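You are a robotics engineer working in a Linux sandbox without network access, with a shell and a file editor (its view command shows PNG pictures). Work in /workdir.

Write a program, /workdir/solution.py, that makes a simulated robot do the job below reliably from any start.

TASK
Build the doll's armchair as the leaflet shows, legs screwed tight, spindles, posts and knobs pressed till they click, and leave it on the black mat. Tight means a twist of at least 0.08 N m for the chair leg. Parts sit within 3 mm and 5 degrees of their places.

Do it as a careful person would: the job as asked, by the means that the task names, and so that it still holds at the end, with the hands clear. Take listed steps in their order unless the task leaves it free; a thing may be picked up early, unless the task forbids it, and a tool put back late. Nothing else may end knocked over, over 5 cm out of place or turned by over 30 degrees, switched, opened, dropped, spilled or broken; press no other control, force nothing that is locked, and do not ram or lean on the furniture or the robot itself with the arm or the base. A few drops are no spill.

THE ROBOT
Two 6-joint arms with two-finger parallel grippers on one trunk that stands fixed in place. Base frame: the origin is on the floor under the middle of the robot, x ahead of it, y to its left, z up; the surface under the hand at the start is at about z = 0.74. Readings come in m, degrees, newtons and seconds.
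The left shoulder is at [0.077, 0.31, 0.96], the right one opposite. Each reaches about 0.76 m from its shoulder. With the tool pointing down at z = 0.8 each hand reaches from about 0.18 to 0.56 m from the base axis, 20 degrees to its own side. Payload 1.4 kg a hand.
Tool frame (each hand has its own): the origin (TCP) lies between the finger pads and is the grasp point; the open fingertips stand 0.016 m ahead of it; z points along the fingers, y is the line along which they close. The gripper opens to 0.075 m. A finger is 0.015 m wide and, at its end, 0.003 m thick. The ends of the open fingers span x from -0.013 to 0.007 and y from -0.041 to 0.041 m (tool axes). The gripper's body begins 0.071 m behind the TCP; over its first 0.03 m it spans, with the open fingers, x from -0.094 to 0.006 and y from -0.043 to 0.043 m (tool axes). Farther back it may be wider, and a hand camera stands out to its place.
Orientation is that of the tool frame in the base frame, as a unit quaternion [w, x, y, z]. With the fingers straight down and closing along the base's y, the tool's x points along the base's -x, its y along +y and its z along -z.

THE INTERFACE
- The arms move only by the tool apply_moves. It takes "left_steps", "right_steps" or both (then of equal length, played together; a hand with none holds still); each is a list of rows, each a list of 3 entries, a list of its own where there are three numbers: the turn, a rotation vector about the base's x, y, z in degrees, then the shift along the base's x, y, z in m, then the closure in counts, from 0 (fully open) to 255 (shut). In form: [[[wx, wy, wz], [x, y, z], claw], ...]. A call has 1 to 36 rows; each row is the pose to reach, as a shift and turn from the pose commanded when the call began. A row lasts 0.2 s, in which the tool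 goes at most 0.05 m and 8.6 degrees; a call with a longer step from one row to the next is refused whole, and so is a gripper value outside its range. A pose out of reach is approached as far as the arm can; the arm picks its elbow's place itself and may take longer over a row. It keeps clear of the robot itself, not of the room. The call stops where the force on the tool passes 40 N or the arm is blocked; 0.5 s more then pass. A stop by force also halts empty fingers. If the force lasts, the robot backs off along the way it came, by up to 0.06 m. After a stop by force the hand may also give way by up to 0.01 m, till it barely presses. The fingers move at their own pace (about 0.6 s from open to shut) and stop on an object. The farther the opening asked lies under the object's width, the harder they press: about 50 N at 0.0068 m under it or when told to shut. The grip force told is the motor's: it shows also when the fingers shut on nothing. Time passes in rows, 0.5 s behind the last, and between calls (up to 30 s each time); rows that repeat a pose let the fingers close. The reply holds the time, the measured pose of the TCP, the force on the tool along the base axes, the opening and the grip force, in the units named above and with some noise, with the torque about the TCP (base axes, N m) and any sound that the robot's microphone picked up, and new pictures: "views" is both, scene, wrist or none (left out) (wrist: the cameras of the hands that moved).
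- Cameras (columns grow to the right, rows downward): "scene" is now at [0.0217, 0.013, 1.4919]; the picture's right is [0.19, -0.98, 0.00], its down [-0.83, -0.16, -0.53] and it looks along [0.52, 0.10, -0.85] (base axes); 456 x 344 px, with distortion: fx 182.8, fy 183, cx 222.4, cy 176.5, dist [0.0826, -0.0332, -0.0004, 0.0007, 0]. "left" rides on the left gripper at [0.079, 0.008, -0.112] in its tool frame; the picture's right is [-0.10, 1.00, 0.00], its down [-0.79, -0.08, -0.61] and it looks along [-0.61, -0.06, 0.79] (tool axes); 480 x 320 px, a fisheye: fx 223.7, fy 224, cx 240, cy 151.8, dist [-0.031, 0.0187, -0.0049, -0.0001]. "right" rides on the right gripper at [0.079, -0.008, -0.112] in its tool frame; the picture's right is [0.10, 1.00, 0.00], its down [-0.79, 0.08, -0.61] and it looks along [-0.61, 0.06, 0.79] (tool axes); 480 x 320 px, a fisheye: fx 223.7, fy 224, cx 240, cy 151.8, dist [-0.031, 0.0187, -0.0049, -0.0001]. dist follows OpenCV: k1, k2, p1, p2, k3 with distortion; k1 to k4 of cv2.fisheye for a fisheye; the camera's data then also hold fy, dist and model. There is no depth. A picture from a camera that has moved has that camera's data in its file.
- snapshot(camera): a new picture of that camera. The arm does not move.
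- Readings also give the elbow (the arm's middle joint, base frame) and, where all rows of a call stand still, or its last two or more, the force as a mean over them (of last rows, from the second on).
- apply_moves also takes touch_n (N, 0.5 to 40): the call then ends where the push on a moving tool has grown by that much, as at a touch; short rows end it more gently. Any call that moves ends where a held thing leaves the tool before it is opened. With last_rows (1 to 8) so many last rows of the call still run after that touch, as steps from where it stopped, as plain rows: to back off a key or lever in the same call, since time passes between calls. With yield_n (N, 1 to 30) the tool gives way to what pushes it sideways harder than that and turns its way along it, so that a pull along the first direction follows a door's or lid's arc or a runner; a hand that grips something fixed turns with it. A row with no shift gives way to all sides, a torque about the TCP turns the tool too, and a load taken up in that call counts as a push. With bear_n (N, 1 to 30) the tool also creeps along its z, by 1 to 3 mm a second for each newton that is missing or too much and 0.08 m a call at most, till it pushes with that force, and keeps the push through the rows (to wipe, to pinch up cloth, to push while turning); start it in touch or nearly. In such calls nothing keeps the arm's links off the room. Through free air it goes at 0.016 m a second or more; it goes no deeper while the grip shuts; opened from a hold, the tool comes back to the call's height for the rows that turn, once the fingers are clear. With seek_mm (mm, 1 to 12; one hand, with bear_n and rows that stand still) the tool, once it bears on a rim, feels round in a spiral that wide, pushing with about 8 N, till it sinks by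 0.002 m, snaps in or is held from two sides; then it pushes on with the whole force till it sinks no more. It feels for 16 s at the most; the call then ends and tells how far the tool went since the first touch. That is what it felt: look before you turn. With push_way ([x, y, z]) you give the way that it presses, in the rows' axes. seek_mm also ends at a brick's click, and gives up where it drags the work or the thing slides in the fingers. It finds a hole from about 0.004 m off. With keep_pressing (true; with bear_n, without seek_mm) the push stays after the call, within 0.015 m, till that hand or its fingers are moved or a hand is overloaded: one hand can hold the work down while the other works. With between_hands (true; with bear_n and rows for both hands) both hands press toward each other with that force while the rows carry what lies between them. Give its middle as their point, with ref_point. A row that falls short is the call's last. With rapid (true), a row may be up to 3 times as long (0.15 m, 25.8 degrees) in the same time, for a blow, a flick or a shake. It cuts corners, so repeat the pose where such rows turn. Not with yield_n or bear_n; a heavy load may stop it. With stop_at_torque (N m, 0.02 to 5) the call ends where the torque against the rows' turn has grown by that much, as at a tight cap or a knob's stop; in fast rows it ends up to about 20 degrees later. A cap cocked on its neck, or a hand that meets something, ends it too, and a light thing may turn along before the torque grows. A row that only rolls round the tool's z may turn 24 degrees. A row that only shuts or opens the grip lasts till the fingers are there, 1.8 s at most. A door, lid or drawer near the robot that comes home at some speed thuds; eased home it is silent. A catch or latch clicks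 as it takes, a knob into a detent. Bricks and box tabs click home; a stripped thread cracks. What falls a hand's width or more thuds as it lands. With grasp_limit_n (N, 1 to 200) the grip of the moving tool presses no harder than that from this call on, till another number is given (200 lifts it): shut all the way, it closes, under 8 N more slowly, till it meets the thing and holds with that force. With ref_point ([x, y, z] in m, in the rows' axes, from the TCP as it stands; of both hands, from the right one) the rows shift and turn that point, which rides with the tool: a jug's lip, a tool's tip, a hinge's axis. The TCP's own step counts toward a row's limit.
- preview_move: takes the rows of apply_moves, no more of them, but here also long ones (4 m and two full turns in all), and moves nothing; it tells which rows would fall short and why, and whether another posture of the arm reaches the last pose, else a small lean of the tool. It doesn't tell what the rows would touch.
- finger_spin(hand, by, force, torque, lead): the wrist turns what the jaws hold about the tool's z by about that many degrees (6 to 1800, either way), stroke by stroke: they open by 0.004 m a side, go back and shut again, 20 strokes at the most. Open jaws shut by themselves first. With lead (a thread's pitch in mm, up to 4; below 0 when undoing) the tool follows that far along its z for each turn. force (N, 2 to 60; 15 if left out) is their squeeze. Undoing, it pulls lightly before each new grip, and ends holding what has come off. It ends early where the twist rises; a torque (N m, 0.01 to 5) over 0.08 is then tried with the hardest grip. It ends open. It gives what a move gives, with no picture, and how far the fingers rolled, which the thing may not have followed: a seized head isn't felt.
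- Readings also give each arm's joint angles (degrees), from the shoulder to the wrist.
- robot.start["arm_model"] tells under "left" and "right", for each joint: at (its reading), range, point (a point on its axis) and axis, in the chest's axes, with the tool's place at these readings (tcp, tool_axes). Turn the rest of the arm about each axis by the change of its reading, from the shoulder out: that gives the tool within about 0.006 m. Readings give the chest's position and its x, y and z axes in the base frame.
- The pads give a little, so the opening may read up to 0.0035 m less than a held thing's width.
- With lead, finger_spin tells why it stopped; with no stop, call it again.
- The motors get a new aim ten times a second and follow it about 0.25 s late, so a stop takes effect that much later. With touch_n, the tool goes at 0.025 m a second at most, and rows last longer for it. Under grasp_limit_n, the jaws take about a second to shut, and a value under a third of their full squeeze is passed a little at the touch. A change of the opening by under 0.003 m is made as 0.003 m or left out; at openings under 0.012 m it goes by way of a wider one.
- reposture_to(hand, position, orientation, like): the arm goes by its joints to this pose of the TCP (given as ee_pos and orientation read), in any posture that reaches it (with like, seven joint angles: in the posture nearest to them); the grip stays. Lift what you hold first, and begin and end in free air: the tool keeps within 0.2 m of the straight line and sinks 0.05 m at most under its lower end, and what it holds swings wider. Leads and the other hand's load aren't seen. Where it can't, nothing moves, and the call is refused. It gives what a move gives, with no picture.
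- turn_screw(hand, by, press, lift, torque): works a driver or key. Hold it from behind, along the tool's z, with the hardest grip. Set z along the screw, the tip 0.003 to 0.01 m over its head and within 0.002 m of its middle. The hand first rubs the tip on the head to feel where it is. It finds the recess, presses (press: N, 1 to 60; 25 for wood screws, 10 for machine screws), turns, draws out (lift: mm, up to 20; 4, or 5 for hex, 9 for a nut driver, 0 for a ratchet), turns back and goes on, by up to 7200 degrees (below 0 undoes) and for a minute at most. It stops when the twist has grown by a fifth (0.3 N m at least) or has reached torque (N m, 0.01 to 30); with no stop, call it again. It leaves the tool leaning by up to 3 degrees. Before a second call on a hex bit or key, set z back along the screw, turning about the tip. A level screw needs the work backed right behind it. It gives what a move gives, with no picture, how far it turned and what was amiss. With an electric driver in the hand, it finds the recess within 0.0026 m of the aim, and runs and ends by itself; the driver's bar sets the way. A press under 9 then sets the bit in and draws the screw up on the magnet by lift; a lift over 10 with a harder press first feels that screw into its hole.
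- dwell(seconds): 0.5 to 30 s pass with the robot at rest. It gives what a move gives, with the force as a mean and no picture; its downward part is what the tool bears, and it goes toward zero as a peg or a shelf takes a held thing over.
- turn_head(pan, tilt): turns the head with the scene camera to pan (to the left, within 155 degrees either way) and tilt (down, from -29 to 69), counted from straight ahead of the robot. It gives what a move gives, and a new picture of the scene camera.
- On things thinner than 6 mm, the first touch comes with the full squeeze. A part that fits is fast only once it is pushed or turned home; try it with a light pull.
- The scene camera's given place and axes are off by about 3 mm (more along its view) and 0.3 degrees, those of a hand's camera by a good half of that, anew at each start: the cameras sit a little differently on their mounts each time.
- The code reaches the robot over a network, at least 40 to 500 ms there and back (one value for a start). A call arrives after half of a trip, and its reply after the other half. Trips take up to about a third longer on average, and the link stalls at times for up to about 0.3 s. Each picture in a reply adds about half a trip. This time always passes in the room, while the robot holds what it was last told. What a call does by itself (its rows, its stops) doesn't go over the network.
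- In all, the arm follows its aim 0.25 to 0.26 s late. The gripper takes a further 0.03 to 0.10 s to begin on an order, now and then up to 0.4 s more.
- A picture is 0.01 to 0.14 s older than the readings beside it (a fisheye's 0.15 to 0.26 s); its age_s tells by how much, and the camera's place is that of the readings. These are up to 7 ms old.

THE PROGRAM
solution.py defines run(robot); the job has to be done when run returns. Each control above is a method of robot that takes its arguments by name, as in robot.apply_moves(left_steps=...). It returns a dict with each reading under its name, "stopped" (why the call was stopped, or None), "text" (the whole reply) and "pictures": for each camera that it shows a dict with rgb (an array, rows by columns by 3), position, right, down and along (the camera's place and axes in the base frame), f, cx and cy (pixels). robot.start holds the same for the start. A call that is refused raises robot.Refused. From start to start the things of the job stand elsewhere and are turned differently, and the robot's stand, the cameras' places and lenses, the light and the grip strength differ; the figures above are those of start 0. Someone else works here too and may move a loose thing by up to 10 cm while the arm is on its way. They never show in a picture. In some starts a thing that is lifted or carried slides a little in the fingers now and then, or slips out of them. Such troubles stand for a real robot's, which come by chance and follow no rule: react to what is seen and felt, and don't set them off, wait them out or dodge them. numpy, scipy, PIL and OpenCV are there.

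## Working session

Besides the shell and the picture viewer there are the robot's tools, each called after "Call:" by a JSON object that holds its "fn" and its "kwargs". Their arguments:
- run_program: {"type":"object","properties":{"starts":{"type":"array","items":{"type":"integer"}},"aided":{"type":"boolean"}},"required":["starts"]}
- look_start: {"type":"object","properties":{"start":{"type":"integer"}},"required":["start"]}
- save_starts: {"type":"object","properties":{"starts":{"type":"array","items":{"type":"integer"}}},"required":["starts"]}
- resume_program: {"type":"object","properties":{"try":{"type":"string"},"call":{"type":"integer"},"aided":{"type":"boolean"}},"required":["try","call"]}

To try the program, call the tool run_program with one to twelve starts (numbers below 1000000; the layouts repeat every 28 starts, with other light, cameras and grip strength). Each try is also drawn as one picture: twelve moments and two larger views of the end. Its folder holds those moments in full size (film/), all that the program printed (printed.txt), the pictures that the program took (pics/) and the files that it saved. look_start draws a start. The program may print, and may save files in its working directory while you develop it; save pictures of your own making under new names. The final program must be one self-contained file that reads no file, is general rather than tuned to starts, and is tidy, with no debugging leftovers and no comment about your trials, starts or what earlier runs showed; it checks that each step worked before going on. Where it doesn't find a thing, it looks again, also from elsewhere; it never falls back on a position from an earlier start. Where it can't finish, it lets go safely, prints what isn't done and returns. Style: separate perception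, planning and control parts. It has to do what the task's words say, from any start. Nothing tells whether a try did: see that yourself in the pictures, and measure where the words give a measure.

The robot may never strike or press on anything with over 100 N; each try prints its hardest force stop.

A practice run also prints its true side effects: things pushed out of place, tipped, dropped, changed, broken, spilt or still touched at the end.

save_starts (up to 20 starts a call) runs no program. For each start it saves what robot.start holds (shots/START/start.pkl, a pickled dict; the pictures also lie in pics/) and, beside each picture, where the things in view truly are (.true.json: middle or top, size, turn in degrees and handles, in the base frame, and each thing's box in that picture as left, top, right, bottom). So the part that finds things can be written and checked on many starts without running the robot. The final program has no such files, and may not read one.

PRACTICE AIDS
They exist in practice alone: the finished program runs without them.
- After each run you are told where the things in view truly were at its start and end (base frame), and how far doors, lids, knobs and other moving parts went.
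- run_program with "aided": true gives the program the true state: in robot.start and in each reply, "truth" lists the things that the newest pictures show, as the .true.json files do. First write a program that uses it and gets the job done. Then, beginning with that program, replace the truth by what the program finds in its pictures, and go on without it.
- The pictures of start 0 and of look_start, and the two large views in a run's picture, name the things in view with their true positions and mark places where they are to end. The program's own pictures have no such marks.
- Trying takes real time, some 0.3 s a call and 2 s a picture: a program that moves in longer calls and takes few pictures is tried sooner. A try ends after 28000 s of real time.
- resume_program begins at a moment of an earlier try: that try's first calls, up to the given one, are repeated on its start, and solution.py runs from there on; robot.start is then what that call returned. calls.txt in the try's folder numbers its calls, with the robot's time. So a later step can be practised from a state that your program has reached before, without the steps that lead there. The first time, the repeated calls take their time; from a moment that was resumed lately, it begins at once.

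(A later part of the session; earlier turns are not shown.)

Call:
{"fn": "run_program", "kwargs": {"starts": [0,3,9,14], "aided": true}}

```text
start 0: the program ran to its end; ended at 74 s after 46 calls; force stops 0; side effects: none; picture: runs/006_start0/film.png
truly, at the start (base frame, m): black mat top [0.43, -0.012, 0.742], turned -90.0 degrees; chair seat middle [0.429, -0.013, 0.757], turned 90.0 degrees; chair arm middle [0.588, -0.006, 0.747], turned 4.0 degrees; chair arm middle [0.378, 0.165, 0.747], turned -130.0 degrees; crest rail middle [0.247, -0.083, 0.753], turned -99.0 degrees; chair leg middle [0.54, 0.327, 0.796], turned 90.0 degrees; chair leg middle [0.54, 0.271, 0.796], turned 90.0 degrees; chair leg middle [0.54, 0.215, 0.796], turned 90.0 degrees; chair leg middle [0.54, 0.159, 0.796], turned 90.0 degrees; dark back spindle middle [0.43, -0.202, 0.826], turned -90.0 degrees; dark back spindle middle [0.43, -0.247, 0.826], turned -90.0 degrees; dark back spindle middle [0.43, -0.293, 0.826], turned -90.0 degrees; tall back post middle [0.54, -0.296, 0.84], turned -90.0 degrees; tall back post middle [0.54, -0.345, 0.84], turned -90.0 degrees; short arm post middle [0.54, -0.2, 0.789], turned -90.0 degrees; short arm post middle [0.54, -0.248, 0.789], turned -90.0 degrees
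truly, at the end (base frame, m): black mat top [0.43, -0.012, 0.742], turned -90.0 degrees; chair seat middle [0.429, -0.013, 0.757], turned 90.0 degrees; chair arm middle [0.588, -0.006, 0.747], turned 4.0 degrees; chair arm middle [0.378, 0.165, 0.747], turned -130.0 degrees; crest rail middle [0.247, -0.083, 0.753], turned -99.0 degrees; chair leg middle [0.54, 0.327, 0.796], turned 90.0 degrees; chair leg middle [0.54, 0.271, 0.796], turned 90.0 degrees; chair leg middle [0.54, 0.215, 0.796], turned 90.0 degrees; chair leg middle [0.54, 0.159, 0.796], turned 90.0 degrees; dark back spindle middle [0.43, -0.202, 0.826], turned -90.0 degrees; dark back spindle middle [0.43, -0.247, 0.826], turned -90.0 degrees; dark back spindle middle [0.43, -0.293, 0.826], turned -90.0 degrees; tall back post middle [0.54, -0.296, 0.84], turned -90.0 degrees; tall back post middle [0.54, -0.345, 0.84], turned -90.0 degrees; short arm post middle [0.54, -0.2, 0.789], turned -90.0 degrees; short arm post middle [0.54, -0.248, 0.789], turned -90.0 degrees
2] left [0.3501 0.0139 0.8994] q [-44.  21.  99.  38.   7. -11.] lag [ 0.3 -0.6  0.4  0.7  0.7 -0.2] F [-1.   0.5 -1. ] M [-0.1   0.   -0.01] w 75.0 miss [-0.1  0.6 -0.6] [-0.2  0.1  0.3]
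[20 32s w54] look left 0.85/969 | l r[0.04 0.05 0.23] t[ 0.5 -1.8 -0.1] | seat r[ 0.02  0.   -0.08] t[-0.1  0.1  0. ]
[21 37s w59] left [0.3382 0.4244 0.8018] q [ 25.  19. 127.  22.   0.   4.] lag [ 0.3 -0.5  0.2  0.1 -0.1  0.1] F [ 3.1  1.2 -1.5] M [0.06 0.   0.09] w 75.0 miss [-0.3 -0.7 -1.2] [-0.2 -0.4 -0.4]
[22 37s w62] look left 0.89/398 | l r[-0.64 -0.38  0.51] t[ 1.9  8.9 -3.5]
[23 40s w65] left [0.3329 0.3972 0.7864] q [ 10.  12. 150.  -9.  26. -35.] lag [-0.3 -0.4  0.1 -0.   1.  -0.8] F [ 3.5  1.9 -1.5] M [-0.04  0.09 -0.07] w 75.0 miss [-1.5 -0.7 -0.8] [-0.2 -0.  -0.3]
[24 40s w66] look left 0.90/399 | l r[ 0.81  0.47 -0.32] t[-2.   0.6 -0.1]
[24 40s w66] skip knob
[24 40s w66] skip knob
[26 44s w74] mount r[-0.04  0.02  0.01] t[0.3 1.  3.4] (0.7815892223485554, 128)
[28 46s w77] mount r[-0.07  0.06  0.05] t[-0.1 -0.5  0.5] (0.7314633057505318, 156)
[30 53s w83] right [ 0.3329 -0.1677  0.9702] q [ 26.   2. 104.  59.  -3.  11.] lag [ 0.5  0.3 -0.4 -0.5 -0.2  0.9] F [-2.7 -2.2 -1.8] M [0.   0.06 0.06] w 74.6 miss [ 2.7 -1.   0.2] [-0.3 -0.3  0.1]
[31 53s w86] look right 0.88/1138 | r r[ 1.2  -0.28  2.98] t[ 3.1 -4.6 -2.3] | seat r[-0.03 -0.02 -0.8 ] t[ 0.1 -1.7 -0. ]
[36 59s w93] settled False 5
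[36 59s w93] right [ 0.3287 -0.1681  0.9697] q [ 27.   3. 103.  60.  -2.   8.] lag [-0.1  0.3  0.8 -0.   0.3 -0.2] F [0.  0.5 0.4] M [ 0.02 -0.03 -0.03] w 74.6 miss [-1.5 -1.4 -0.3] [-0.2  0.6  0.1]
[37 59s w95] look right 0.89/1123 | r r[ 0.12 -0.03 -0.22] t[0.1 1.2 0.2] | seat r[-0.01 -0.01  0.1 ] t[-0.  -0.1 -0. ]
[38 62s w98] right [ 0.3491 -0.0467  0.899 ] q [ 42.  15. 107.  34.  -4.   9.] lag [ 0.2  0.3  0.8 -0.8 -0.3  0.4] F [3.2 0.9 1.9] M [-0.08  0.1  -0.04] w 74.6 miss [-1.1  0.  -1. ] [-0.3  0.1 -0.2]
[39 62s w99] look right 0.84/949 | r r[0.17 0.3  0.19] t[ 3.6 -1.2  0.9] | seat r[-0.02 -0.02  0.52] t[ 0.2  0.2 -0. ]
[44 68s w107] settled False 5
[44 68s w107] right [ 0.3511 -0.0456  0.9022] q [ 42.  15. 106.  33.  -4.   8.] lag [-0.3 -0.6  0.7 -0.8  0.5 -0.2] F [2.9 2.6 0.6] M [-0.05 -0.01 -0.08] w 74.6 miss [0.9 1.1 2.2] [ 0.3 -0.4  0.2]
[45 68s w109] look right 0.84/879 | r r[-0.06 -0.02 -0.2 ] t[-0.1  1.3 -0.1] | seat r[-0.   -0.01  0.02] t[-0.1 -0.  -0. ]
[45 68s w109] skip crest
[45 68s w109] skip crest
[46 74s w115] CHECKPOINT surveyed
[46 74s w115] END

start 3: the program ran to its end; ended at 69 s after 46 calls; force stops 0; side effects: none; picture: runs/006_start3/film.png
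truly, at the start (base frame, m): black mat top [0.43, -0.012, 0.742], turned -90.0 degrees; chair seat middle [0.42, -0.006, 0.757], turned 94.0 degrees; chair arm middle [0.388, 0.298, 0.747], turned 114.0 degrees; chair arm middle [0.351, 0.179, 0.747], turned 131.0 degrees; crest rail middle [0.358, -0.37, 0.753], turned -111.0 degrees; chair leg middle [0.54, 0.327, 0.796], turned 90.0 degrees; chair leg middle [0.54, 0.271, 0.796], turned 90.0 degrees; chair leg middle [0.54, 0.215, 0.796], turned 90.0 degrees; chair leg middle [0.54, 0.159, 0.796], turned 90.0 degrees; dark back spindle middle [0.43, -0.202, 0.826], turned -90.0 degrees; dark back spindle middle [0.43, -0.247, 0.826], turned -90.0 degrees; dark back spindle middle [0.43, -0.293, 0.826], turned -90.0 degrees; tall back post middle [0.54, -0.296, 0.84], turned -90.0 degrees; tall back post middle [0.54, -0.345, 0.84], turned -90.0 degrees; short arm post middle [0.54, -0.2, 0.789], turned -90.0 degrees; short arm post middle [0.54, -0.248, 0.789], turned -90.0 degrees
truly, at the end (base frame, m): black mat top [0.43, -0.012, 0.742], turned -90.0 degrees; chair seat middle [0.42, -0.006, 0.757], turned 94.0 degrees; chair arm middle [0.388, 0.298, 0.747], turned 114.0 degrees; chair arm middle [0.351, 0.179, 0.747], turned 131.0 degrees; crest rail middle [0.358, -0.37, 0.753], turned -111.0 degrees; chair leg middle [0.54, 0.327, 0.796], turned 90.0 degrees; chair leg middle [0.54, 0.271, 0.796], turned 90.0 degrees; chair leg middle [0.54, 0.215, 0.796], turned 90.0 degrees; chair leg middle [0.54, 0.159, 0.796], turned 90.0 degrees; dark back spindle middle [0.43, -0.202, 0.826], turned -90.0 degrees; dark back spindle middle [0.43, -0.247, 0.826], turned -90.0 degrees; dark back spindle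 middle [0.43, -0.293, 0.826], turned -90.0 degrees; tall back post middle [0.54, -0.296, 0.84], turned -90.0 degrees; tall back post middle [0.54, -0.345, 0.84], turned -90.0 degrees; short arm post middle [0.54, -0.2, 0.789], turned -90.0 degrees; short arm post middle [0.54, -0.248, 0.789], turned -90.0 degrees
 -0.4 -0.2]
[21 31s w57] look left 0.96/405 | l r[-0.04 -0.35 -0.23] t[ 0.7  2.4 -0.3]
[21 31s w57] skip knob
[22 34s w60] left [0.4255 0.1703 0.8017] q [-22.  31. 107.  24.   3.   0.] lag [ 0.4 -0.5  0.5 -0.7  0.  -0.4] F [ 3.1 -2.2 -1.5] M [ 0.02 -0.01 -0.07] w 74.7 miss [-1.3  2.2 -1.4] [ 0.7  0.  -0.6]
[23 34s w61] look left 0.86/863 | l r[ 0.62 -0.4   0.17] t[-3.2 -3.8  0.3]
[24 37s w64] left [0.4025 0.1532 0.7865] q [-33.  23. 133.  -8.  29. -35.] lag [-0.5 -0.4  0.6 -1.4  0.7 -0.3] F [ 1.5 -1.1 -0.2] M [ 0.01  0.1  -0.04] w 74.7 miss [-2.5  1.9 -0.7] [0.1 0.6 0.2]
[25 37s w66] look left 0.85/436 | l r[-1.36  1.5   0.55] t[4.3 1.  2.8]
[27 43s w74] mount r[-0.09  0.04  0.12] t[-0.9 -0.8  2.2] (0.9138519773786882, 128)
[29 44s w78] mount r[-0.03  0.06 -0.01] t[-0.1 -0.3  0.4] (0.7850319803848281, 155)
[31 50s w84] right [ 0.3298 -0.1636  0.9717] q [ 27.   2. 104.  59.  -4.  11.] lag [ 0.   0.5 -0.4 -0.7 -0.1  0.5] F [-1.  -1.7 -0.4] M [0.03 0.04 0.06] w 75.0 miss [1.1 0.7 1.7] [-0.3 -0.5  0.1]
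[32 50s w86] look right 0.91/1133 | r r[ 0.24 -3.21 -3.03] t[ 0.5  3.1 -5.8] | seat r[0.03 0.01 0.05] t[-0.1  0.1 -0.1]
[34 53s w89] settled True 2
[34 53s w89] right [ 0.3283 -0.1648  0.9701] q [ 25.   5. 102.  62.  -2.  13.] lag [-0.5 -0.7  0.9 -1.   0.8 -0.5] F [0.8 1.6 0.3] M [-0.04 -0.02 -0.03] w 75.0 miss [-0.4 -0.5  0.1] [-0.1  0.4 -0.1]
[35 53s w91] look right 0.92/1134 | r r[-0.04 -0.07 -0.37] t[0.2 1.  0.6] | seat r[0.03 0.01 0.04] t[-0.   0.  -0.1]
[36 55s w93] right [ 0.3479 -0.0448  0.8991] q [ 41.  17. 105.  37.  -4.  14.] lag [ 0.1  0.3  0.9 -1.   0.   0.3] F [ 0.2 -1.2  1.8] M [-0.01  0.06  0.07] w 75.0 miss [-0.8 -0.5 -0.9] [-0.6  0.1 -0.2]
[37 55s w95] look right 0.91/954 | r r[0.06 0.09 0.07] t[0.8 1.  0.4] | seat r[0.   0.03 0.01] t[-0.1  0.1 -0.1]
[42 60s w101] settled False 5
[42 60s w101] right [ 0.3496 -0.0423  0.9017] q [ 41.  17. 105.  36.  -3.  13.] lag [ 0.1  0.4 -0.3 -0.6  0.4  0.5] F [-3.7 -4.2 -0.3] M [-0.09 -0.01  0.01] w 75.0 miss [0.9 2.  1.7] [ 0.4 -0.2  0.2]
[43 60s w103] look right 0.91/902 | r r[ 0.22  0.03 -0.1 ] t[ 0.6 -0.   0. ] | seat r[ 0.01  0.01 -0.01] t[ 0.   0.  -0.1]
[44 66s w109] right [ 0.3321 -0.3653  0.7956] q [-15.  16. 132.  20.   1.   1.] lag [-0.6  0.6  0.6 -1.   0.8 -0. ] F [0.2 1.3 2.2] M [-0.08  0.02 -0.05] w 75.0 miss [-1.5  0.8  0.2] [-0.1  0.3  0.7]
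[45 66s w111] look right 0.94/479 | r r[ 0.   -0.21 -0.13] t[ 2.4 -8.  -1.7]
[45 66s w111] skip crest
[46 69s w115] CHECKPOINT surveyed
[46 69s w115] END

start 9: the program ran to its end; ended at 63 s after 38 calls; force stops 0; side effects: none; picture: runs/006_start9/film.png
truly, at the start (base frame, m): black mat top [0.43, 0.038, 0.742], turned -90.0 degrees; chair seat middle [0.446, 0.036, 0.757], turned 82.0 degrees; chair arm middle [0.483, 0.317, 0.747], turned -6.0 degrees; chair arm middle [0.455, 0.454, 0.747], turned -95.0 degrees; crest rail middle [0.305, -0.203, 0.753], turned -130.0 degrees; chair leg middle [0.54, 0.377, 0.796], turned 90.0 degrees; chair leg middle [0.54, 0.321, 0.796], turned 90.0 degrees; chair leg middle [0.54, 0.265, 0.796], turned 90.0 degrees; chair leg middle [0.54, 0.209, 0.796], turned 90.0 degrees; dark back spindle middle [0.43, -0.152, 0.826], turned -90.0 degrees; dark back spindle middle [0.43, -0.197, 0.826], turned -90.0 degrees; dark back spindle middle [0.43, -0.243, 0.826], turned -90.0 degrees; tall back post middle [0.54, -0.246, 0.84], turned -90.0 degrees; tall back post middle [0.54, -0.295, 0.84], turned -90.0 degrees; short arm post middle [0.54, -0.15, 0.789], turned -90.0 degrees; short arm post middle [0.54, -0.198, 0.789], turned -90.0 degrees
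truly, at the end (base frame, m): black mat top [0.43, 0.038, 0.742], turned -90.0 degrees; chair seat middle [0.446, 0.036, 0.757], turned 82.0 degrees; chair arm middle [0.483, 0.317, 0.747], turned -6.0 degrees; chair arm middle [0.455, 0.454, 0.747], turned -95.0 degrees; crest rail middle [0.305, -0.203, 0.753], turned -130.0 degrees; chair leg middle [0.54, 0.377, 0.796], turned 90.0 degrees; chair leg middle [0.54, 0.321, 0.796], turned 90.0 degrees; chair leg middle [0.54, 0.265, 0.796], turned 90.0 degrees; chair leg middle [0.54, 0.209, 0.796], turned 90.0 degrees; dark back spindle middle [0.43, -0.152, 0.826], turned -90.0 degrees; dark back spindle middle [0.43, -0.197, 0.826], turned -90.0 degrees; dark back spindle middle [0.43, -0.243, 0.826], turned -90.0 degrees; tall back post middle [0.54, -0.246, 0.84], turned -90.0 degrees; tall back post middle [0.54, -0.295, 0.84], turned -90.0 degrees; short arm post middle [0.54, -0.15, 0.789], turned -90.0 degrees; short arm post middle [0.54, -0.198, 0.789], turned -90.0 degrees
 [-0.03  0.01  0.01] w 74.9 miss [-0.  -0.2  0.5] [ 0.4 -0.1 -0.3]
[11 21s w38] look left 0.87/1054 | l r[ 0.    0.12 -0.13] t[ 0.1  0.2 -0. ] | seat r[0.01 0.   0.07] t[ 0.   0.3 -0. ]
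[12 24s w41] left [0.3463 0.0683 0.8999] q [-41.  12. 111.  32.   6.  -8.] lag [-0.1  0.4  1.  -1.2 -0.1 -0.2] F [0.5 1.5 1.7] M [ 0.01  0.08 -0.07] w 74.9 miss [-0.8  1.  -0.1] [0.6 0.  0.3]
[13 24s w43] look left 0.87/916 | l r[-0.28  0.28  0.28] t[1.9 1.7 1.7] | seat r[0.01 0.01 0.02] t[ 0.2  0.4 -0. ]
[18 30s w50] settled False 5
[18 30s w50] left [0.3452 0.0702 0.8998] q [-40.  11. 111.  32.   5.  -8.] lag [ 0.1  0.9 -0.5 -0.4 -0.4  0.2] F [-2.5  1.3 -0.1] M [-0.01  0.01  0.03] w 74.9 miss [-2.   2.8 -0.2] [ 0.5  0.6 -0.1]
[19 30s w51] look left 0.87/909 | l r[ 0.04 -0.07  0.18] t[ 0.3 -1.1 -0.1] | seat r[ 0.01  0.   -0.02] t[-0.  0.  0.]
[19 30s w51] skip knob
[19 30s w51] skip knob
[19 30s w51] skip knob
[19 30s w51] skip knob
[21 36s w59] mount r[-0.14  0.02  0.07] t[-1.3  2.  -0.7] (0.8758241869034538, 124)
[23 38s w62] mount r[-0.02  0.03  0.06] t[-0.  -0.3  0.4] (0.7811798185377432, 149)
[25 45s w69] right [ 0.3285 -0.1119  0.9711] q [35.  7. 98. 60. -5. 20.] lag [ 0.4  0.8 -0.8 -0.2 -0.6  0.4] F [-2.7 -3.4 -1.8] M [0.01 0.05 0.08] w 74.9 miss [1.3 0.7 1.1] [ 0.4 -0.5 -0.2]
[26 45s w72] look right 0.88/1109 | r r[ 0.83 -0.75  2.33] t[ 5.   2.3 -3.3] | seat r[-0.02 -0.01 -0.25] t[ 0.  -1.4 -0. ]
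[28 48s w75] settled True 2
[28 48s w75] right [ 0.3274 -0.1129  0.9682] q [34. 10. 97. 60. -4. 16.] lag [ 0.5 -0.6  0.4 -0.4 -0.7  0.4] F [3.8 2.6 1.8] M [ 0.    0.07 -0.01] w 74.9 miss [ 0.2 -0.3 -1.8] [ 0.   0.3 -0.1]
[29 48s w77] look right 0.88/1105 | r r[ 0.08  0.08 -0.07] t[-0.   0.3  0.1] | seat r[-0.02 -0.01 -0.02] t[-0.  -0.2 -0. ]
[30 50s w79] right [0.3505 0.0107 0.9036] q [47. 23. 95. 37. -6. 13.] lag [ 0.3  0.7 -0.3 -0.1 -0.6 -0.1] F [-0.4 -0.7  0.5] M [-0.01  0.07 -0.02] w 74.9 miss [3.3 3.3 3.6] [ 0.7 -0.9  0.4]
[31 50s w82] look right 0.84/884 | r r[0.15 0.21 0.03] t[ 1.  -1.1  0.7] | seat r[-0.01  0.    0.45] t[ 0.   0.2 -0. ]
[36 56s w89] settled False 5
[36 56s w89] right [0.3473 0.0068 0.9006] q [47. 23. 96. 37. -6. 14.] lag [-0.1 -0.7  0.6 -0.5  0.3  0.3] F [3.1 3.5 0.9] M [-0.08 -0.01 -0.02] w 74.9 miss [ 0.1 -0.6  0.6] [ 0.2  0.2 -0.2]
[37 56s w91] look right 0.83/920 | r r[ 0.06  0.1  -0.38] t[0.4 1.5 0.4] | seat r[-0.01  0.02 -0.01] t[-0.1 -0.1 -0. ]
[37 56s w91] skip crest
[37 56s w91] skip crest
[38 62s w97] CHECKPOINT surveyed
[38 62s w97] END

start 14: the program ran to its end; ended at 75 s after 45 calls; force stops 0; side effects: none; picture: runs/006_start14/film.png
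truly, at the start (base frame, m): black mat top [0.43, 0.088, 0.742], turned -90.0 degrees; chair seat middle [0.417, 0.093, 0.757], turned 99.0 degrees; chair arm middle [0.285, 0.384, 0.747], turned 42.0 degrees; chair arm middle [0.412, 0.507, 0.747], turned -113.0 degrees; crest rail middle [0.291, -0.209, 0.753], turned 90.0 degrees; chair leg middle [0.54, 0.427, 0.796], turned 90.0 degrees; chair leg middle [0.54, 0.371, 0.796], turned 90.0 degrees; chair leg middle [0.54, 0.315, 0.796], turned 90.0 degrees; chair leg middle [0.54, 0.259, 0.796], turned 90.0 degrees; dark back spindle middle [0.43, -0.102, 0.826], turned -90.0 degrees; dark back spindle middle [0.43, -0.147, 0.826], turned -90.0 degrees; dark back spindle middle [0.43, -0.193, 0.826], turned -90.0 degrees; tall back post middle [0.54, -0.196, 0.84], turned -90.0 degrees; tall back post middle [0.54, -0.245, 0.84], turned -90.0 degrees; short arm post middle [0.54, -0.1, 0.789], turned -90.0 degrees; short arm post middle [0.54, -0.148, 0.789], turned -90.0 degrees
truly, at the end (base frame, m): black mat top [0.43, 0.088, 0.742], turned -90.0 degrees; chair seat middle [0.417, 0.093, 0.757], turned 99.0 degrees; chair arm middle [0.285, 0.384, 0.747], turned 42.0 degrees; chair arm middle [0.412, 0.507, 0.747], turned -113.0 degrees; crest rail middle [0.291, -0.209, 0.753], turned 90.0 degrees; chair leg middle [0.54, 0.427, 0.796], turned 90.0 degrees; chair leg middle [0.54, 0.371, 0.796], turned 90.0 degrees; chair leg middle [0.54, 0.315, 0.796], turned 90.0 degrees; chair leg middle [0.54, 0.259, 0.796], turned 90.0 degrees; dark back spindle middle [0.43, -0.102, 0.826], turned -90.0 degrees; dark back spindle middle [0.43, -0.147, 0.826], turned -90.0 degrees; dark back spindle middle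 [0.43, -0.193, 0.826], turned -90.0 degrees; tall back post middle [0.54, -0.196, 0.84], turned -90.0 degrees; tall back post middle [0.54, -0.245, 0.84], turned -90.0 degrees; short arm post middle [0.54, -0.1, 0.789], turned -90.0 degrees; short arm post middle [0.54, -0.148, 0.789], turned -90.0 degrees
0.8 -0.6] [-0.   0.2 -0.5]
[22 35s w61] look left 0.90/741 | l r[ 0.1  -0.12 -0.21] t[-4.3 -4.2 -1.2]
[23 38s w64] left [0.3747 0.2403 0.7853] q [-21.  14. 148. -16.  27. -37.] lag [-0.2 -0.6  0.3 -0.5  0.2 -0.5] F [ 2.2  0.1 -2.5] M [ 0.02  0.08 -0.07] w 74.9 miss [-2.9  1.  -1.9] [0.3 0.3 0. ]
[24 38s w66] look left 0.88/377 | l r[-0.74 -0.37  0.7 ] t[1.9 0.4 2.5]
[25 42s w70] left [0.4444 0.294  0.8035] q [ -1.  29. 110.  23.  -1.  -1.] lag [ 0.2  1.  -1.1  1.  -0.5  0.2] F [-5.7 -0.8  0.4] M [ 0.03 -0.08  0.02] w 74.9 miss [-0.1  0.7  0.5] [-0.1 -0.3 -0.1]
[26 42s w72] look left 0.90/510 | l r[ 0.27  0.4  -0.14] t[-0.5 -2.2 -0.7]
[27 45s w75] left [0.4278 0.2714 0.7852] q [-12.  21. 137. -13.  25. -34.] lag [-0.5 -0.8  0.5 -0.5  0.6 -0.8] F [ 3.1 -0.4 -1.8] M [ 0.01  0.08 -0.03] w 74.9 miss [-1.4  0.9 -2. ] [ 0.   0.4 -0.2]
[28 45s w77] look left 0.86/453 | l r[-0.03  0.07 -0.02] t[ 2.2  0.2 -0.5]
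[30 50s w85] mount r[-0.01  0.01 -0.09] t[ 0.4 -0.1  3.8] (0.8652095915608098, 127)
[32 52s w89] mount r[-0.01  0.01  0.04] t[ 0.  -0.3  0.5] (0.8543575081883064, 159)
[34 59s w97] right [ 0.3274 -0.0666  0.9723] q [41. 15. 89. 63. -7. 26.] lag [ 0.4  0.6 -0.3 -0.2 -0.1  0.5] F [-0.9 -2.1 -1.6] M [ 0.03 -0.03  0.06] w 74.5 miss [-0.2 -2.6  2.3] [-0.6 -0.  -0.2]
[35 59s w99] look right 0.92/1123 | r r[0.27 1.25 1.31] t[ 5.3 -3.4 -1.4] | seat r[0.02 0.01 0.13] t[-0.2  0.6 -0.1]
[40 65s w107] settled False 5
[40 65s w107] right [ 0.3288 -0.0636  0.9719] q [42. 15. 89. 61. -7. 25.] lag [-0.1  0.6 -0.4 -0.4  0.4  0.3] F [-0.1 -0.2  1.1] M [-0.08  0.05 -0.03] w 74.5 miss [1.2 0.4 1.9] [ 0.4 -0.3 -0.3]
[41 65s w108] look right 0.92/1165 | r r[ 0.12  0.1  -0.26] t[ 1.  1. -0.] | seat r[0.01 0.01 0.  ] t[ 0.   0.  -0.1]
[42 68s w112] right [0.346  0.0575 0.9035] q [ 53.  30.  85.  40. -10.  19.] lag [-0.1  1.2 -1.  -0.3 -0.1 -0.4] F [-2.4 -3.1  0.4] M [-0.02  0.08  0.02] w 74.5 miss [-1.6  1.5  3.5] [ 0.2 -0.7  0.4]
[43 68s w114] look right 0.92/860 | r r[0.09 0.   0.1 ] t[ 0.7 -2.5  1.8] | seat r[-0.01  0.02  0.08] t[-0.1 -0.4 -0.1]
[43 68s w114] settled True 0
[43 68s w114] right [0.3474 0.0554 0.9016] q [ 53.  30.  85.  40. -10.  19.] lag [-0.1  1.2 -1.  -0.3 -0.1 -0.4] F [-2.4 -3.1  0.4] M [-0.02  0.08  0.02] w 74.5 miss [-0.2 -0.6  1.6] [ 0.2 -0.7  0.3]
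[44 68s w116] look right 0.93/860 | r r[-0. -0. -0.] t[-0.  0.  0.] | seat r[-0.01  0.01 -0.01] t[-0.  0. -0.]
[44 68s w116] skip crest
[44 68s w116] skip crest
[45 75s w123] CHECKPOINT surveyed
[45 75s w123] END
```

```bash
cd /workdir; ls -l --time-style=full-iso runs/*/printed.txt
```

```text
-rw-r--r-- 1 agent agent  8626 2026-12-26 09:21:23.075292009 +0000 runs/004_start0/printed.txt
-rw-r--r-- 1 agent agent 13134 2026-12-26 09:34:12.711410955 +0000 runs/005_start0/printed.txt
-rw-r--r-- 1 agent agent  4286 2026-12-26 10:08:38.407288505 +0000 runs/006_start0/printed.txt
-rw-r--r-- 1 agent agent  4734 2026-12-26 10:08:43.786108081 +0000 runs/006_start14/printed.txt
-rw-r--r-- 1 agent agent  4762 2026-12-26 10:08:33.766952646 +0000 runs/006_start3/printed.txt
-rw-r--r-- 1 agent agent  3717 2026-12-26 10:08:19.607964108 +0000 runs/006_start9/printed.txt
```

```bash
cd /workdir && ls && wc -l src/*.py tools/*.py tools/*.sh && cat src/a_geometry.py
```

```text
__pycache__
exp.py
exp1.py
old
pics
runs
shots
solution.py
src
start0
t1.py
t10.py
t2.py
t3.py
t4.py
t5.py
t6.py
t7.py
t8.py
t9.py
tools
view
  322 src/a_geometry.py
  103 src/b1_models.py
   76 src/b2_kinematics.py
  288 src/c_vision.py
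  236 src/d_world.py
  113 src/e_planning.py
  173 src/g_control.py
   38 tools/base.py
   20 tools/crop.py
   35 tools/ctl.py
   67 tools/dbg.py
   14 tools/draw.py
   28 tools/kin0.py
   14 tools/lay.py
   57 tools/lib.py
   14 tools/mont.py
    6 tools/build.sh
 1604 total
import itertools
import math
from functools import cached_property

import cv2
import numpy as np
from scipy.ndimage import gaussian_filter1d, maximum_filter1d
from scipy.sparse.csgraph import dijkstra
from scipy.spatial import ConvexHull
from scipy.spatial.transform import Rotation


# ======================================================================================
# Geometry: poses are 4 x 4 matrices, lengths are metres, angles are degrees.
# ======================================================================================

def vec(*values):
    return np.array(values[0] if len(values) == 1 else values, float)


def unit(v):
    return v / (np.linalg.norm(v, axis=-1, keepdims=True) + 1e-12)


def length(v):
    return float(np.linalg.norm(v))


def wrap(angle, period=360.0):
    return (angle + period / 2) % period - period / 2


def pose(position=(0, 0, 0), rotation=None):
    out = np.eye(4)
    out[:3, 3] = position
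    if rotation is not None:
        out[:3, :3] = rotation
    return out


def shift(x=0.0, y=0.0, z=0.0):
    return pose((x, y, z))


def rotation_of(rotvec):
    return cv2.Rodrigues(np.radians(vec(rotvec)))[0]


def rotvec_of(rotation):
    return np.degrees(Rotation.from_matrix(rotation).as_rotvec())


def turn(x=0.0, y=0.0, z=0.0):
    return pose(rotation=rotation_of((x, y, z)))


def turn_about(point, rotvec):
    return pose(point) @ turn(*rotvec) @ pose(-vec(point))


def inverse(T):
    return np.linalg.inv(T)


def carry(T, points):
    """Points moved by a pose, or by each of a stack of poses."""
    return np.asarray(points, float) @ T[..., :3, :3].swapaxes(-1, -2) + (T[:3, 3] if T.ndim == 2 else T[..., None, :3, 3])


def origin(T):
    return T[..., :3, 3].copy()


def heading(direction):
    return math.degrees(math.atan2(direction[1], direction[0]))


def angle_between(a, b):
    return math.degrees(math.acos(np.clip(unit(a) @ unit(b), -1, 1)))


def swing(a, b):
    """The shortest rotation vector that turns direction a into direction b."""
    return unit(np.cross(a, b)) * angle_between(a, b)


def blend(A, B, share):
    rotvec = rotvec_of(B[:3, :3] @ A[:3, :3].T)
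    return pose(origin(A) + share * (origin(B) - origin(A)), rotation_of(share * rotvec) @ A[:3, :3])


def gap(A, B):
    """Distance and angle between two poses."""
    return length(origin(A) - origin(B)), length(rotvec_of(B[:3, :3] @ A[:3, :3].T))


def twist_of(T):
    return np.r_[np.radians(rotvec_of(T[:3, :3])), T[:3, 3]]


def pose_of(twist):
    return pose(twist[3:], rotation_of(np.degrees(twist[:3])))


def spread(tilt=0.0, yaw=0.0, xy=0.0, z=0.0):
    """Square root of a pose covariance, in the pose's own axes."""
    return np.diag(np.r_[np.radians([tilt, tilt, yaw]), xy, xy, z])


class Frame:
    """An uncertain pose, given relative to a parent frame or to the robot's base."""

    def __init__(self, local, doubt=None, parent=None):
        self.local, self.doubt, self.parent = local, doubt, parent

    @property
    def T(self):
        return self.local if self.parent is None else self.parent.T @ self.local

    @property
    def position(self):
        return origin(self.T)

    def lineage(self):
        return [self] + (self.parent.lineage() if self.parent else [])

    def attach(self, parent):
        T = self.T
        self.parent, self.local = parent, T if parent is None else inverse(parent.T) @ T


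class Solid:
    """A convex solid, given by its corners."""

    def __init__(self, corners, material=None):
        self.corners, self.material = vec(corners), material
        self.hull = ConvexHull(self.corners)
        self.planes = np.unique(self.hull.equations.round(7), axis=0)
        self.centre = (self.corners.min(0) + self.corners.max(0)) / 2
        self.radius = np.linalg.norm(self.corners - self.centre, axis=1).max()

    def range_along(self, eye, rays):
        """Distance from the eye at which each ray enters the solid; infinite if it misses."""
        height = self.planes[:, :3] @ eye + self.planes[:, 3]
        rate = rays @ self.planes[:, :3].T
        crossing = -height / np.where(np.abs(rate) < 1e-9, 1e-9, rate)
        enter = np.where(rate < 0, crossing, 0).max(1)
        leave = np.where(rate >= 0, crossing, np.inf).min(1)
        return np.where(enter < leave, enter, np.inf)

    def clearance(self, points):
        return (points @ self.planes[:, :3].T + self.planes[:, 3]).max(-1)

    @cached_property
    def probes(self):
        """Balls (x, y, z, radius) that stand for the solid in tests for collisions."""
        pitch = max(0.005, self.radius / 6)
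        points = [self.corners]
        for a, b, c in self.corners[self.hull.simplices]:
            n = int(2 * max(length(b - a), length(c - a)) / pitch) + 1
            points.append([a + (b - a) * i / n + (c - a) * j / n for i in range(n + 1) for j in range(n + 1 - i)])
        points = np.vstack(points)
        kept = np.unique(np.round(points / pitch), axis=0, return_index=True)[1]
        points = points[np.union1d(kept, np.arange(len(self.corners)))]
        return np.c_[points, np.zeros(len(points))]

    def outline(self, eye, pitch):
        """Points along the edges that the eye sees, about pitch radians apart, and the edges' directions."""
        seen = self.hull.equations @ np.r_[eye, 1] > 0
        rim = zip(*np.nonzero(seen[:, None] & ~seen[self.hull.neighbors]))
        return [line_samples(*self.corners[np.delete(self.hull.simplices[face], k)], eye, pitch) for face, k in rim]


def line_samples(a, b, eye, pitch):
    count = int(length(b - a) / (pitch * min(length(a - eye), length((a + b) / 2 - eye), length(b - eye))) + 0.5)
    points = a + np.outer((np.arange(count) + 0.5) / max(count, 1), b - a)
    return points, np.tile(unit(b - a), (count, 1))


def ring_samples(centre, radius, eye, pitch):
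    count = int(np.clip(2 * np.pi * radius / (0.6 * pitch * length(centre - eye)), 6, 24))
    around = np.arange(count) * 2 * np.pi / count
    outward = np.c_[np.cos(around), np.sin(around), np.zeros(count)]
    return centre + radius * outward, np.cross([0, 0, 1], outward)


def mirrored(points):
    """Points together with their images across the plane y = 0."""
    return [(p[0], side * p[1], *p[2:]) for p in points for side in (1, -1)]


def oblong(x, y):
    return mirrored([(x / 2, y / 2), (-x / 2, y / 2)])


class Board(Solid):
    """A flat convex board, in millimetres."""

    def __init__(self, plan, bottom, top, material):
        plan = vec(plan) / 1000
        plan = plan[ConvexHull(plan).vertices]
        self.thickness = (top - bottom) / 1000
        self.faces = {side: np.c_[plan, np.full(len(plan), z / 1000)] for side, z in ((1, top), (-1, bottom))}
        super().__init__(np.vstack(list(self.faces.values())), material)

    def outline(self, eye, pitch):
        top = self.faces[1]
        walls = np.cross(np.roll(top, -1, 0) - top, [0, 0, 1])
        wall_seen = ((eye - top) * walls).sum(1) > 0
        edges = []
        for side, face in self.faces.items():
            face_seen = (eye[2] - face[0, 2]) * side > 0
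            for i in range(len(face)):
                thin = self.thickness < 0.003 and (side > 0) == wall_seen[i]
                if (face_seen or wall_seen[i]) and not thin:
                    edges.append(line_samples(face[i], face[(i + 1) % len(face)], eye, pitch))
        for i in np.flatnonzero(wall_seen != np.roll(wall_seen, 1)):
            edges.append(line_samples(self.faces[-1][i], top[i], eye, pitch))
        return edges


class Turning:
    """A lathe-turned solid about a z axis; the profile lists (z, radius) in millimetres."""

    def __init__(self, profile, material, foot=(0, 0, 0)):
        self.z, self.r = vec(profile).T / 1000
        self.material, self.foot = material, vec(foot) / 1000
        self.centre = self.foot + (0, 0, (self.z[0] + self.z[-1]) / 2)
        self.radius = math.hypot((self.z[-1] - self.z[0]) / 2, self.r.max())

    def radius_at(self, z):
        return np.interp(z, self.z, self.r, left=-1, right=-1)

    def range_along(self, eye, rays):
        eye = eye - self.foot
        level = (rays[:, :2] ** 2).sum(1) + 1e-12
        nearest = -(rays[:, :2] @ eye[:2]) / level
        climb = np.where(np.abs(rays[:, 2]) < 1e-9, 1e-9, rays[:, 2])
        ends = np.sort((self.z[[0, -1]] - eye[2]) / climb[:, None], axis=1)
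        half = self.r.max() / np.sqrt(level)
        first, last = np.maximum(nearest - half, ends[:, 0]), np.minimum(nearest + half, ends[:, 1])
        ranges = first[:, None] + (last - first)[:, None] * np.linspace(0.01, 0.99, 11)
        points = eye + rays[:, None] * ranges[..., None]
        inside = np.hypot(points[..., 0], points[..., 1]) < self.radius_at(points[..., 2])
        return np.where(inside & (last > first)[:, None] & (ranges > 0), ranges, np.inf).min(1)

    def clearance(self, points):
        points = points - self.foot
        z = np.clip(points[..., 2], self.z[0], self.z[-1])
        radial = np.hypot(points[..., 0], points[..., 1]) - self.radius_at(z)
        beyond = np.abs(points[..., 2] - z)
        return np.where(beyond > 0, np.hypot(np.maximum(radial, 0), beyond), radial)

    @cached_property
    def probes(self):
        z = np.linspace(self.z[0], self.z[-1], int((self.z[-1] - self.z[0]) / 0.004) + 2)
        radii = np.minimum(self.radius_at(z), np.minimum(z - z[0], z[-1] - z) + 0.001)
        rims = [(self.r[end] * math.cos(a), self.r[end] * math.sin(a), self.z[end], 0)
                for end in (0, -1) for a in np.arange(8) * np.pi / 4]
        return np.vstack([np.c_[0 * z, 0 * z, z, radii], rims]) + np.r_[self.foot, 0]

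    def outline(self, eye, pitch):
        eye = eye - self.foot
        step = 0.7 * pitch * length(eye + self.foot - self.centre)
        z = np.arange(self.z[0] + step / 2, self.z[-1], step)
        piece = np.searchsorted(self.z, z) - 1
        slope = (np.diff(self.r) / np.maximum(np.diff(self.z), 1e-9))[piece]
        radius = self.radius_at(z)
        cosine = (radius + slope * (eye[2] - z)) / (length(eye[:2]) + 1e-9)
        on = np.abs(cosine) < 0.95
        edges = []
        for side in (1, -1):
            around = math.atan2(eye[1], eye[0]) + side * np.arccos(cosine[on])
            outward = np.c_[np.cos(around), np.sin(around), np.zeros(on.sum())]
            edges.append((outward * radius[on, None] + np.outer(z[on], (0, 0, 1)),
                          unit(outward * slope[on, None] + (0, 0, 1))))
        for end, side in ((0, -1), (-1, 1)):
            points, tangents = ring_samples(vec(0, 0, self.z[end]), self.r[end], eye, pitch)
            face_seen = (eye[2] - self.z[end]) * side > 0
            on = (((eye - points)[:, :2] * points[:, :2]).sum(1) > 0) != face_seen
            edges.append((points[on], tangents[on]))
        return [(points + self.foot, tangents) for points, tangents in edges]


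class Hole:
    """The mouth of a hole in a face that looks up (side +1) or down (side -1), in millimetres."""

    material = "hole"
    probes = np.zeros((0, 4))

    def __init__(self, x, y, z, radius, side):
        self.centre, self.radius, self.side = vec(x, y, z + 0.02 * side) / 1000, radius / 1000, side

    def range_along(self, eye, rays):
        ranges = (self.centre[2] - eye[2]) / np.where(np.abs(rays[:, 2]) < 1e-9, 1e-9, rays[:, 2])
        inside = np.linalg.norm(eye + rays * ranges[:, None] - self.centre, axis=1) < self.radius
        return np.where(inside & (ranges > 0), ranges, np.inf)

    def outline(self, eye, pitch):
        faces_eye = unit(eye - self.centre)[2] * self.side > 0.25
        return [ring_samples(self.centre, self.radius, eye, pitch)] if faces_eye else []


class Thing(Frame):
    """A rigid thing made of solids."""

    def __init__(self, name, shapes, local, doubt=None, parent=None):
        super().__init__(local, doubt, parent)
        self.name, self.shapes = name, shapes

    @property
    def probes(self):
        return np.vstack([shape.probes for shape in self.shapes])

    def clearance(self, points):
        points = carry(inverse(self.T), points)
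        return np.min([shape.clearance(points) for shape in self.shapes if len(shape.probes)], axis=0)


def carry_probes(T, probes):
    centres = carry(T, probes[:, :3])
    return np.concatenate([centres, np.broadcast_to(probes[:, 3:], centres.shape[:-1] + (1,))], -1)
```

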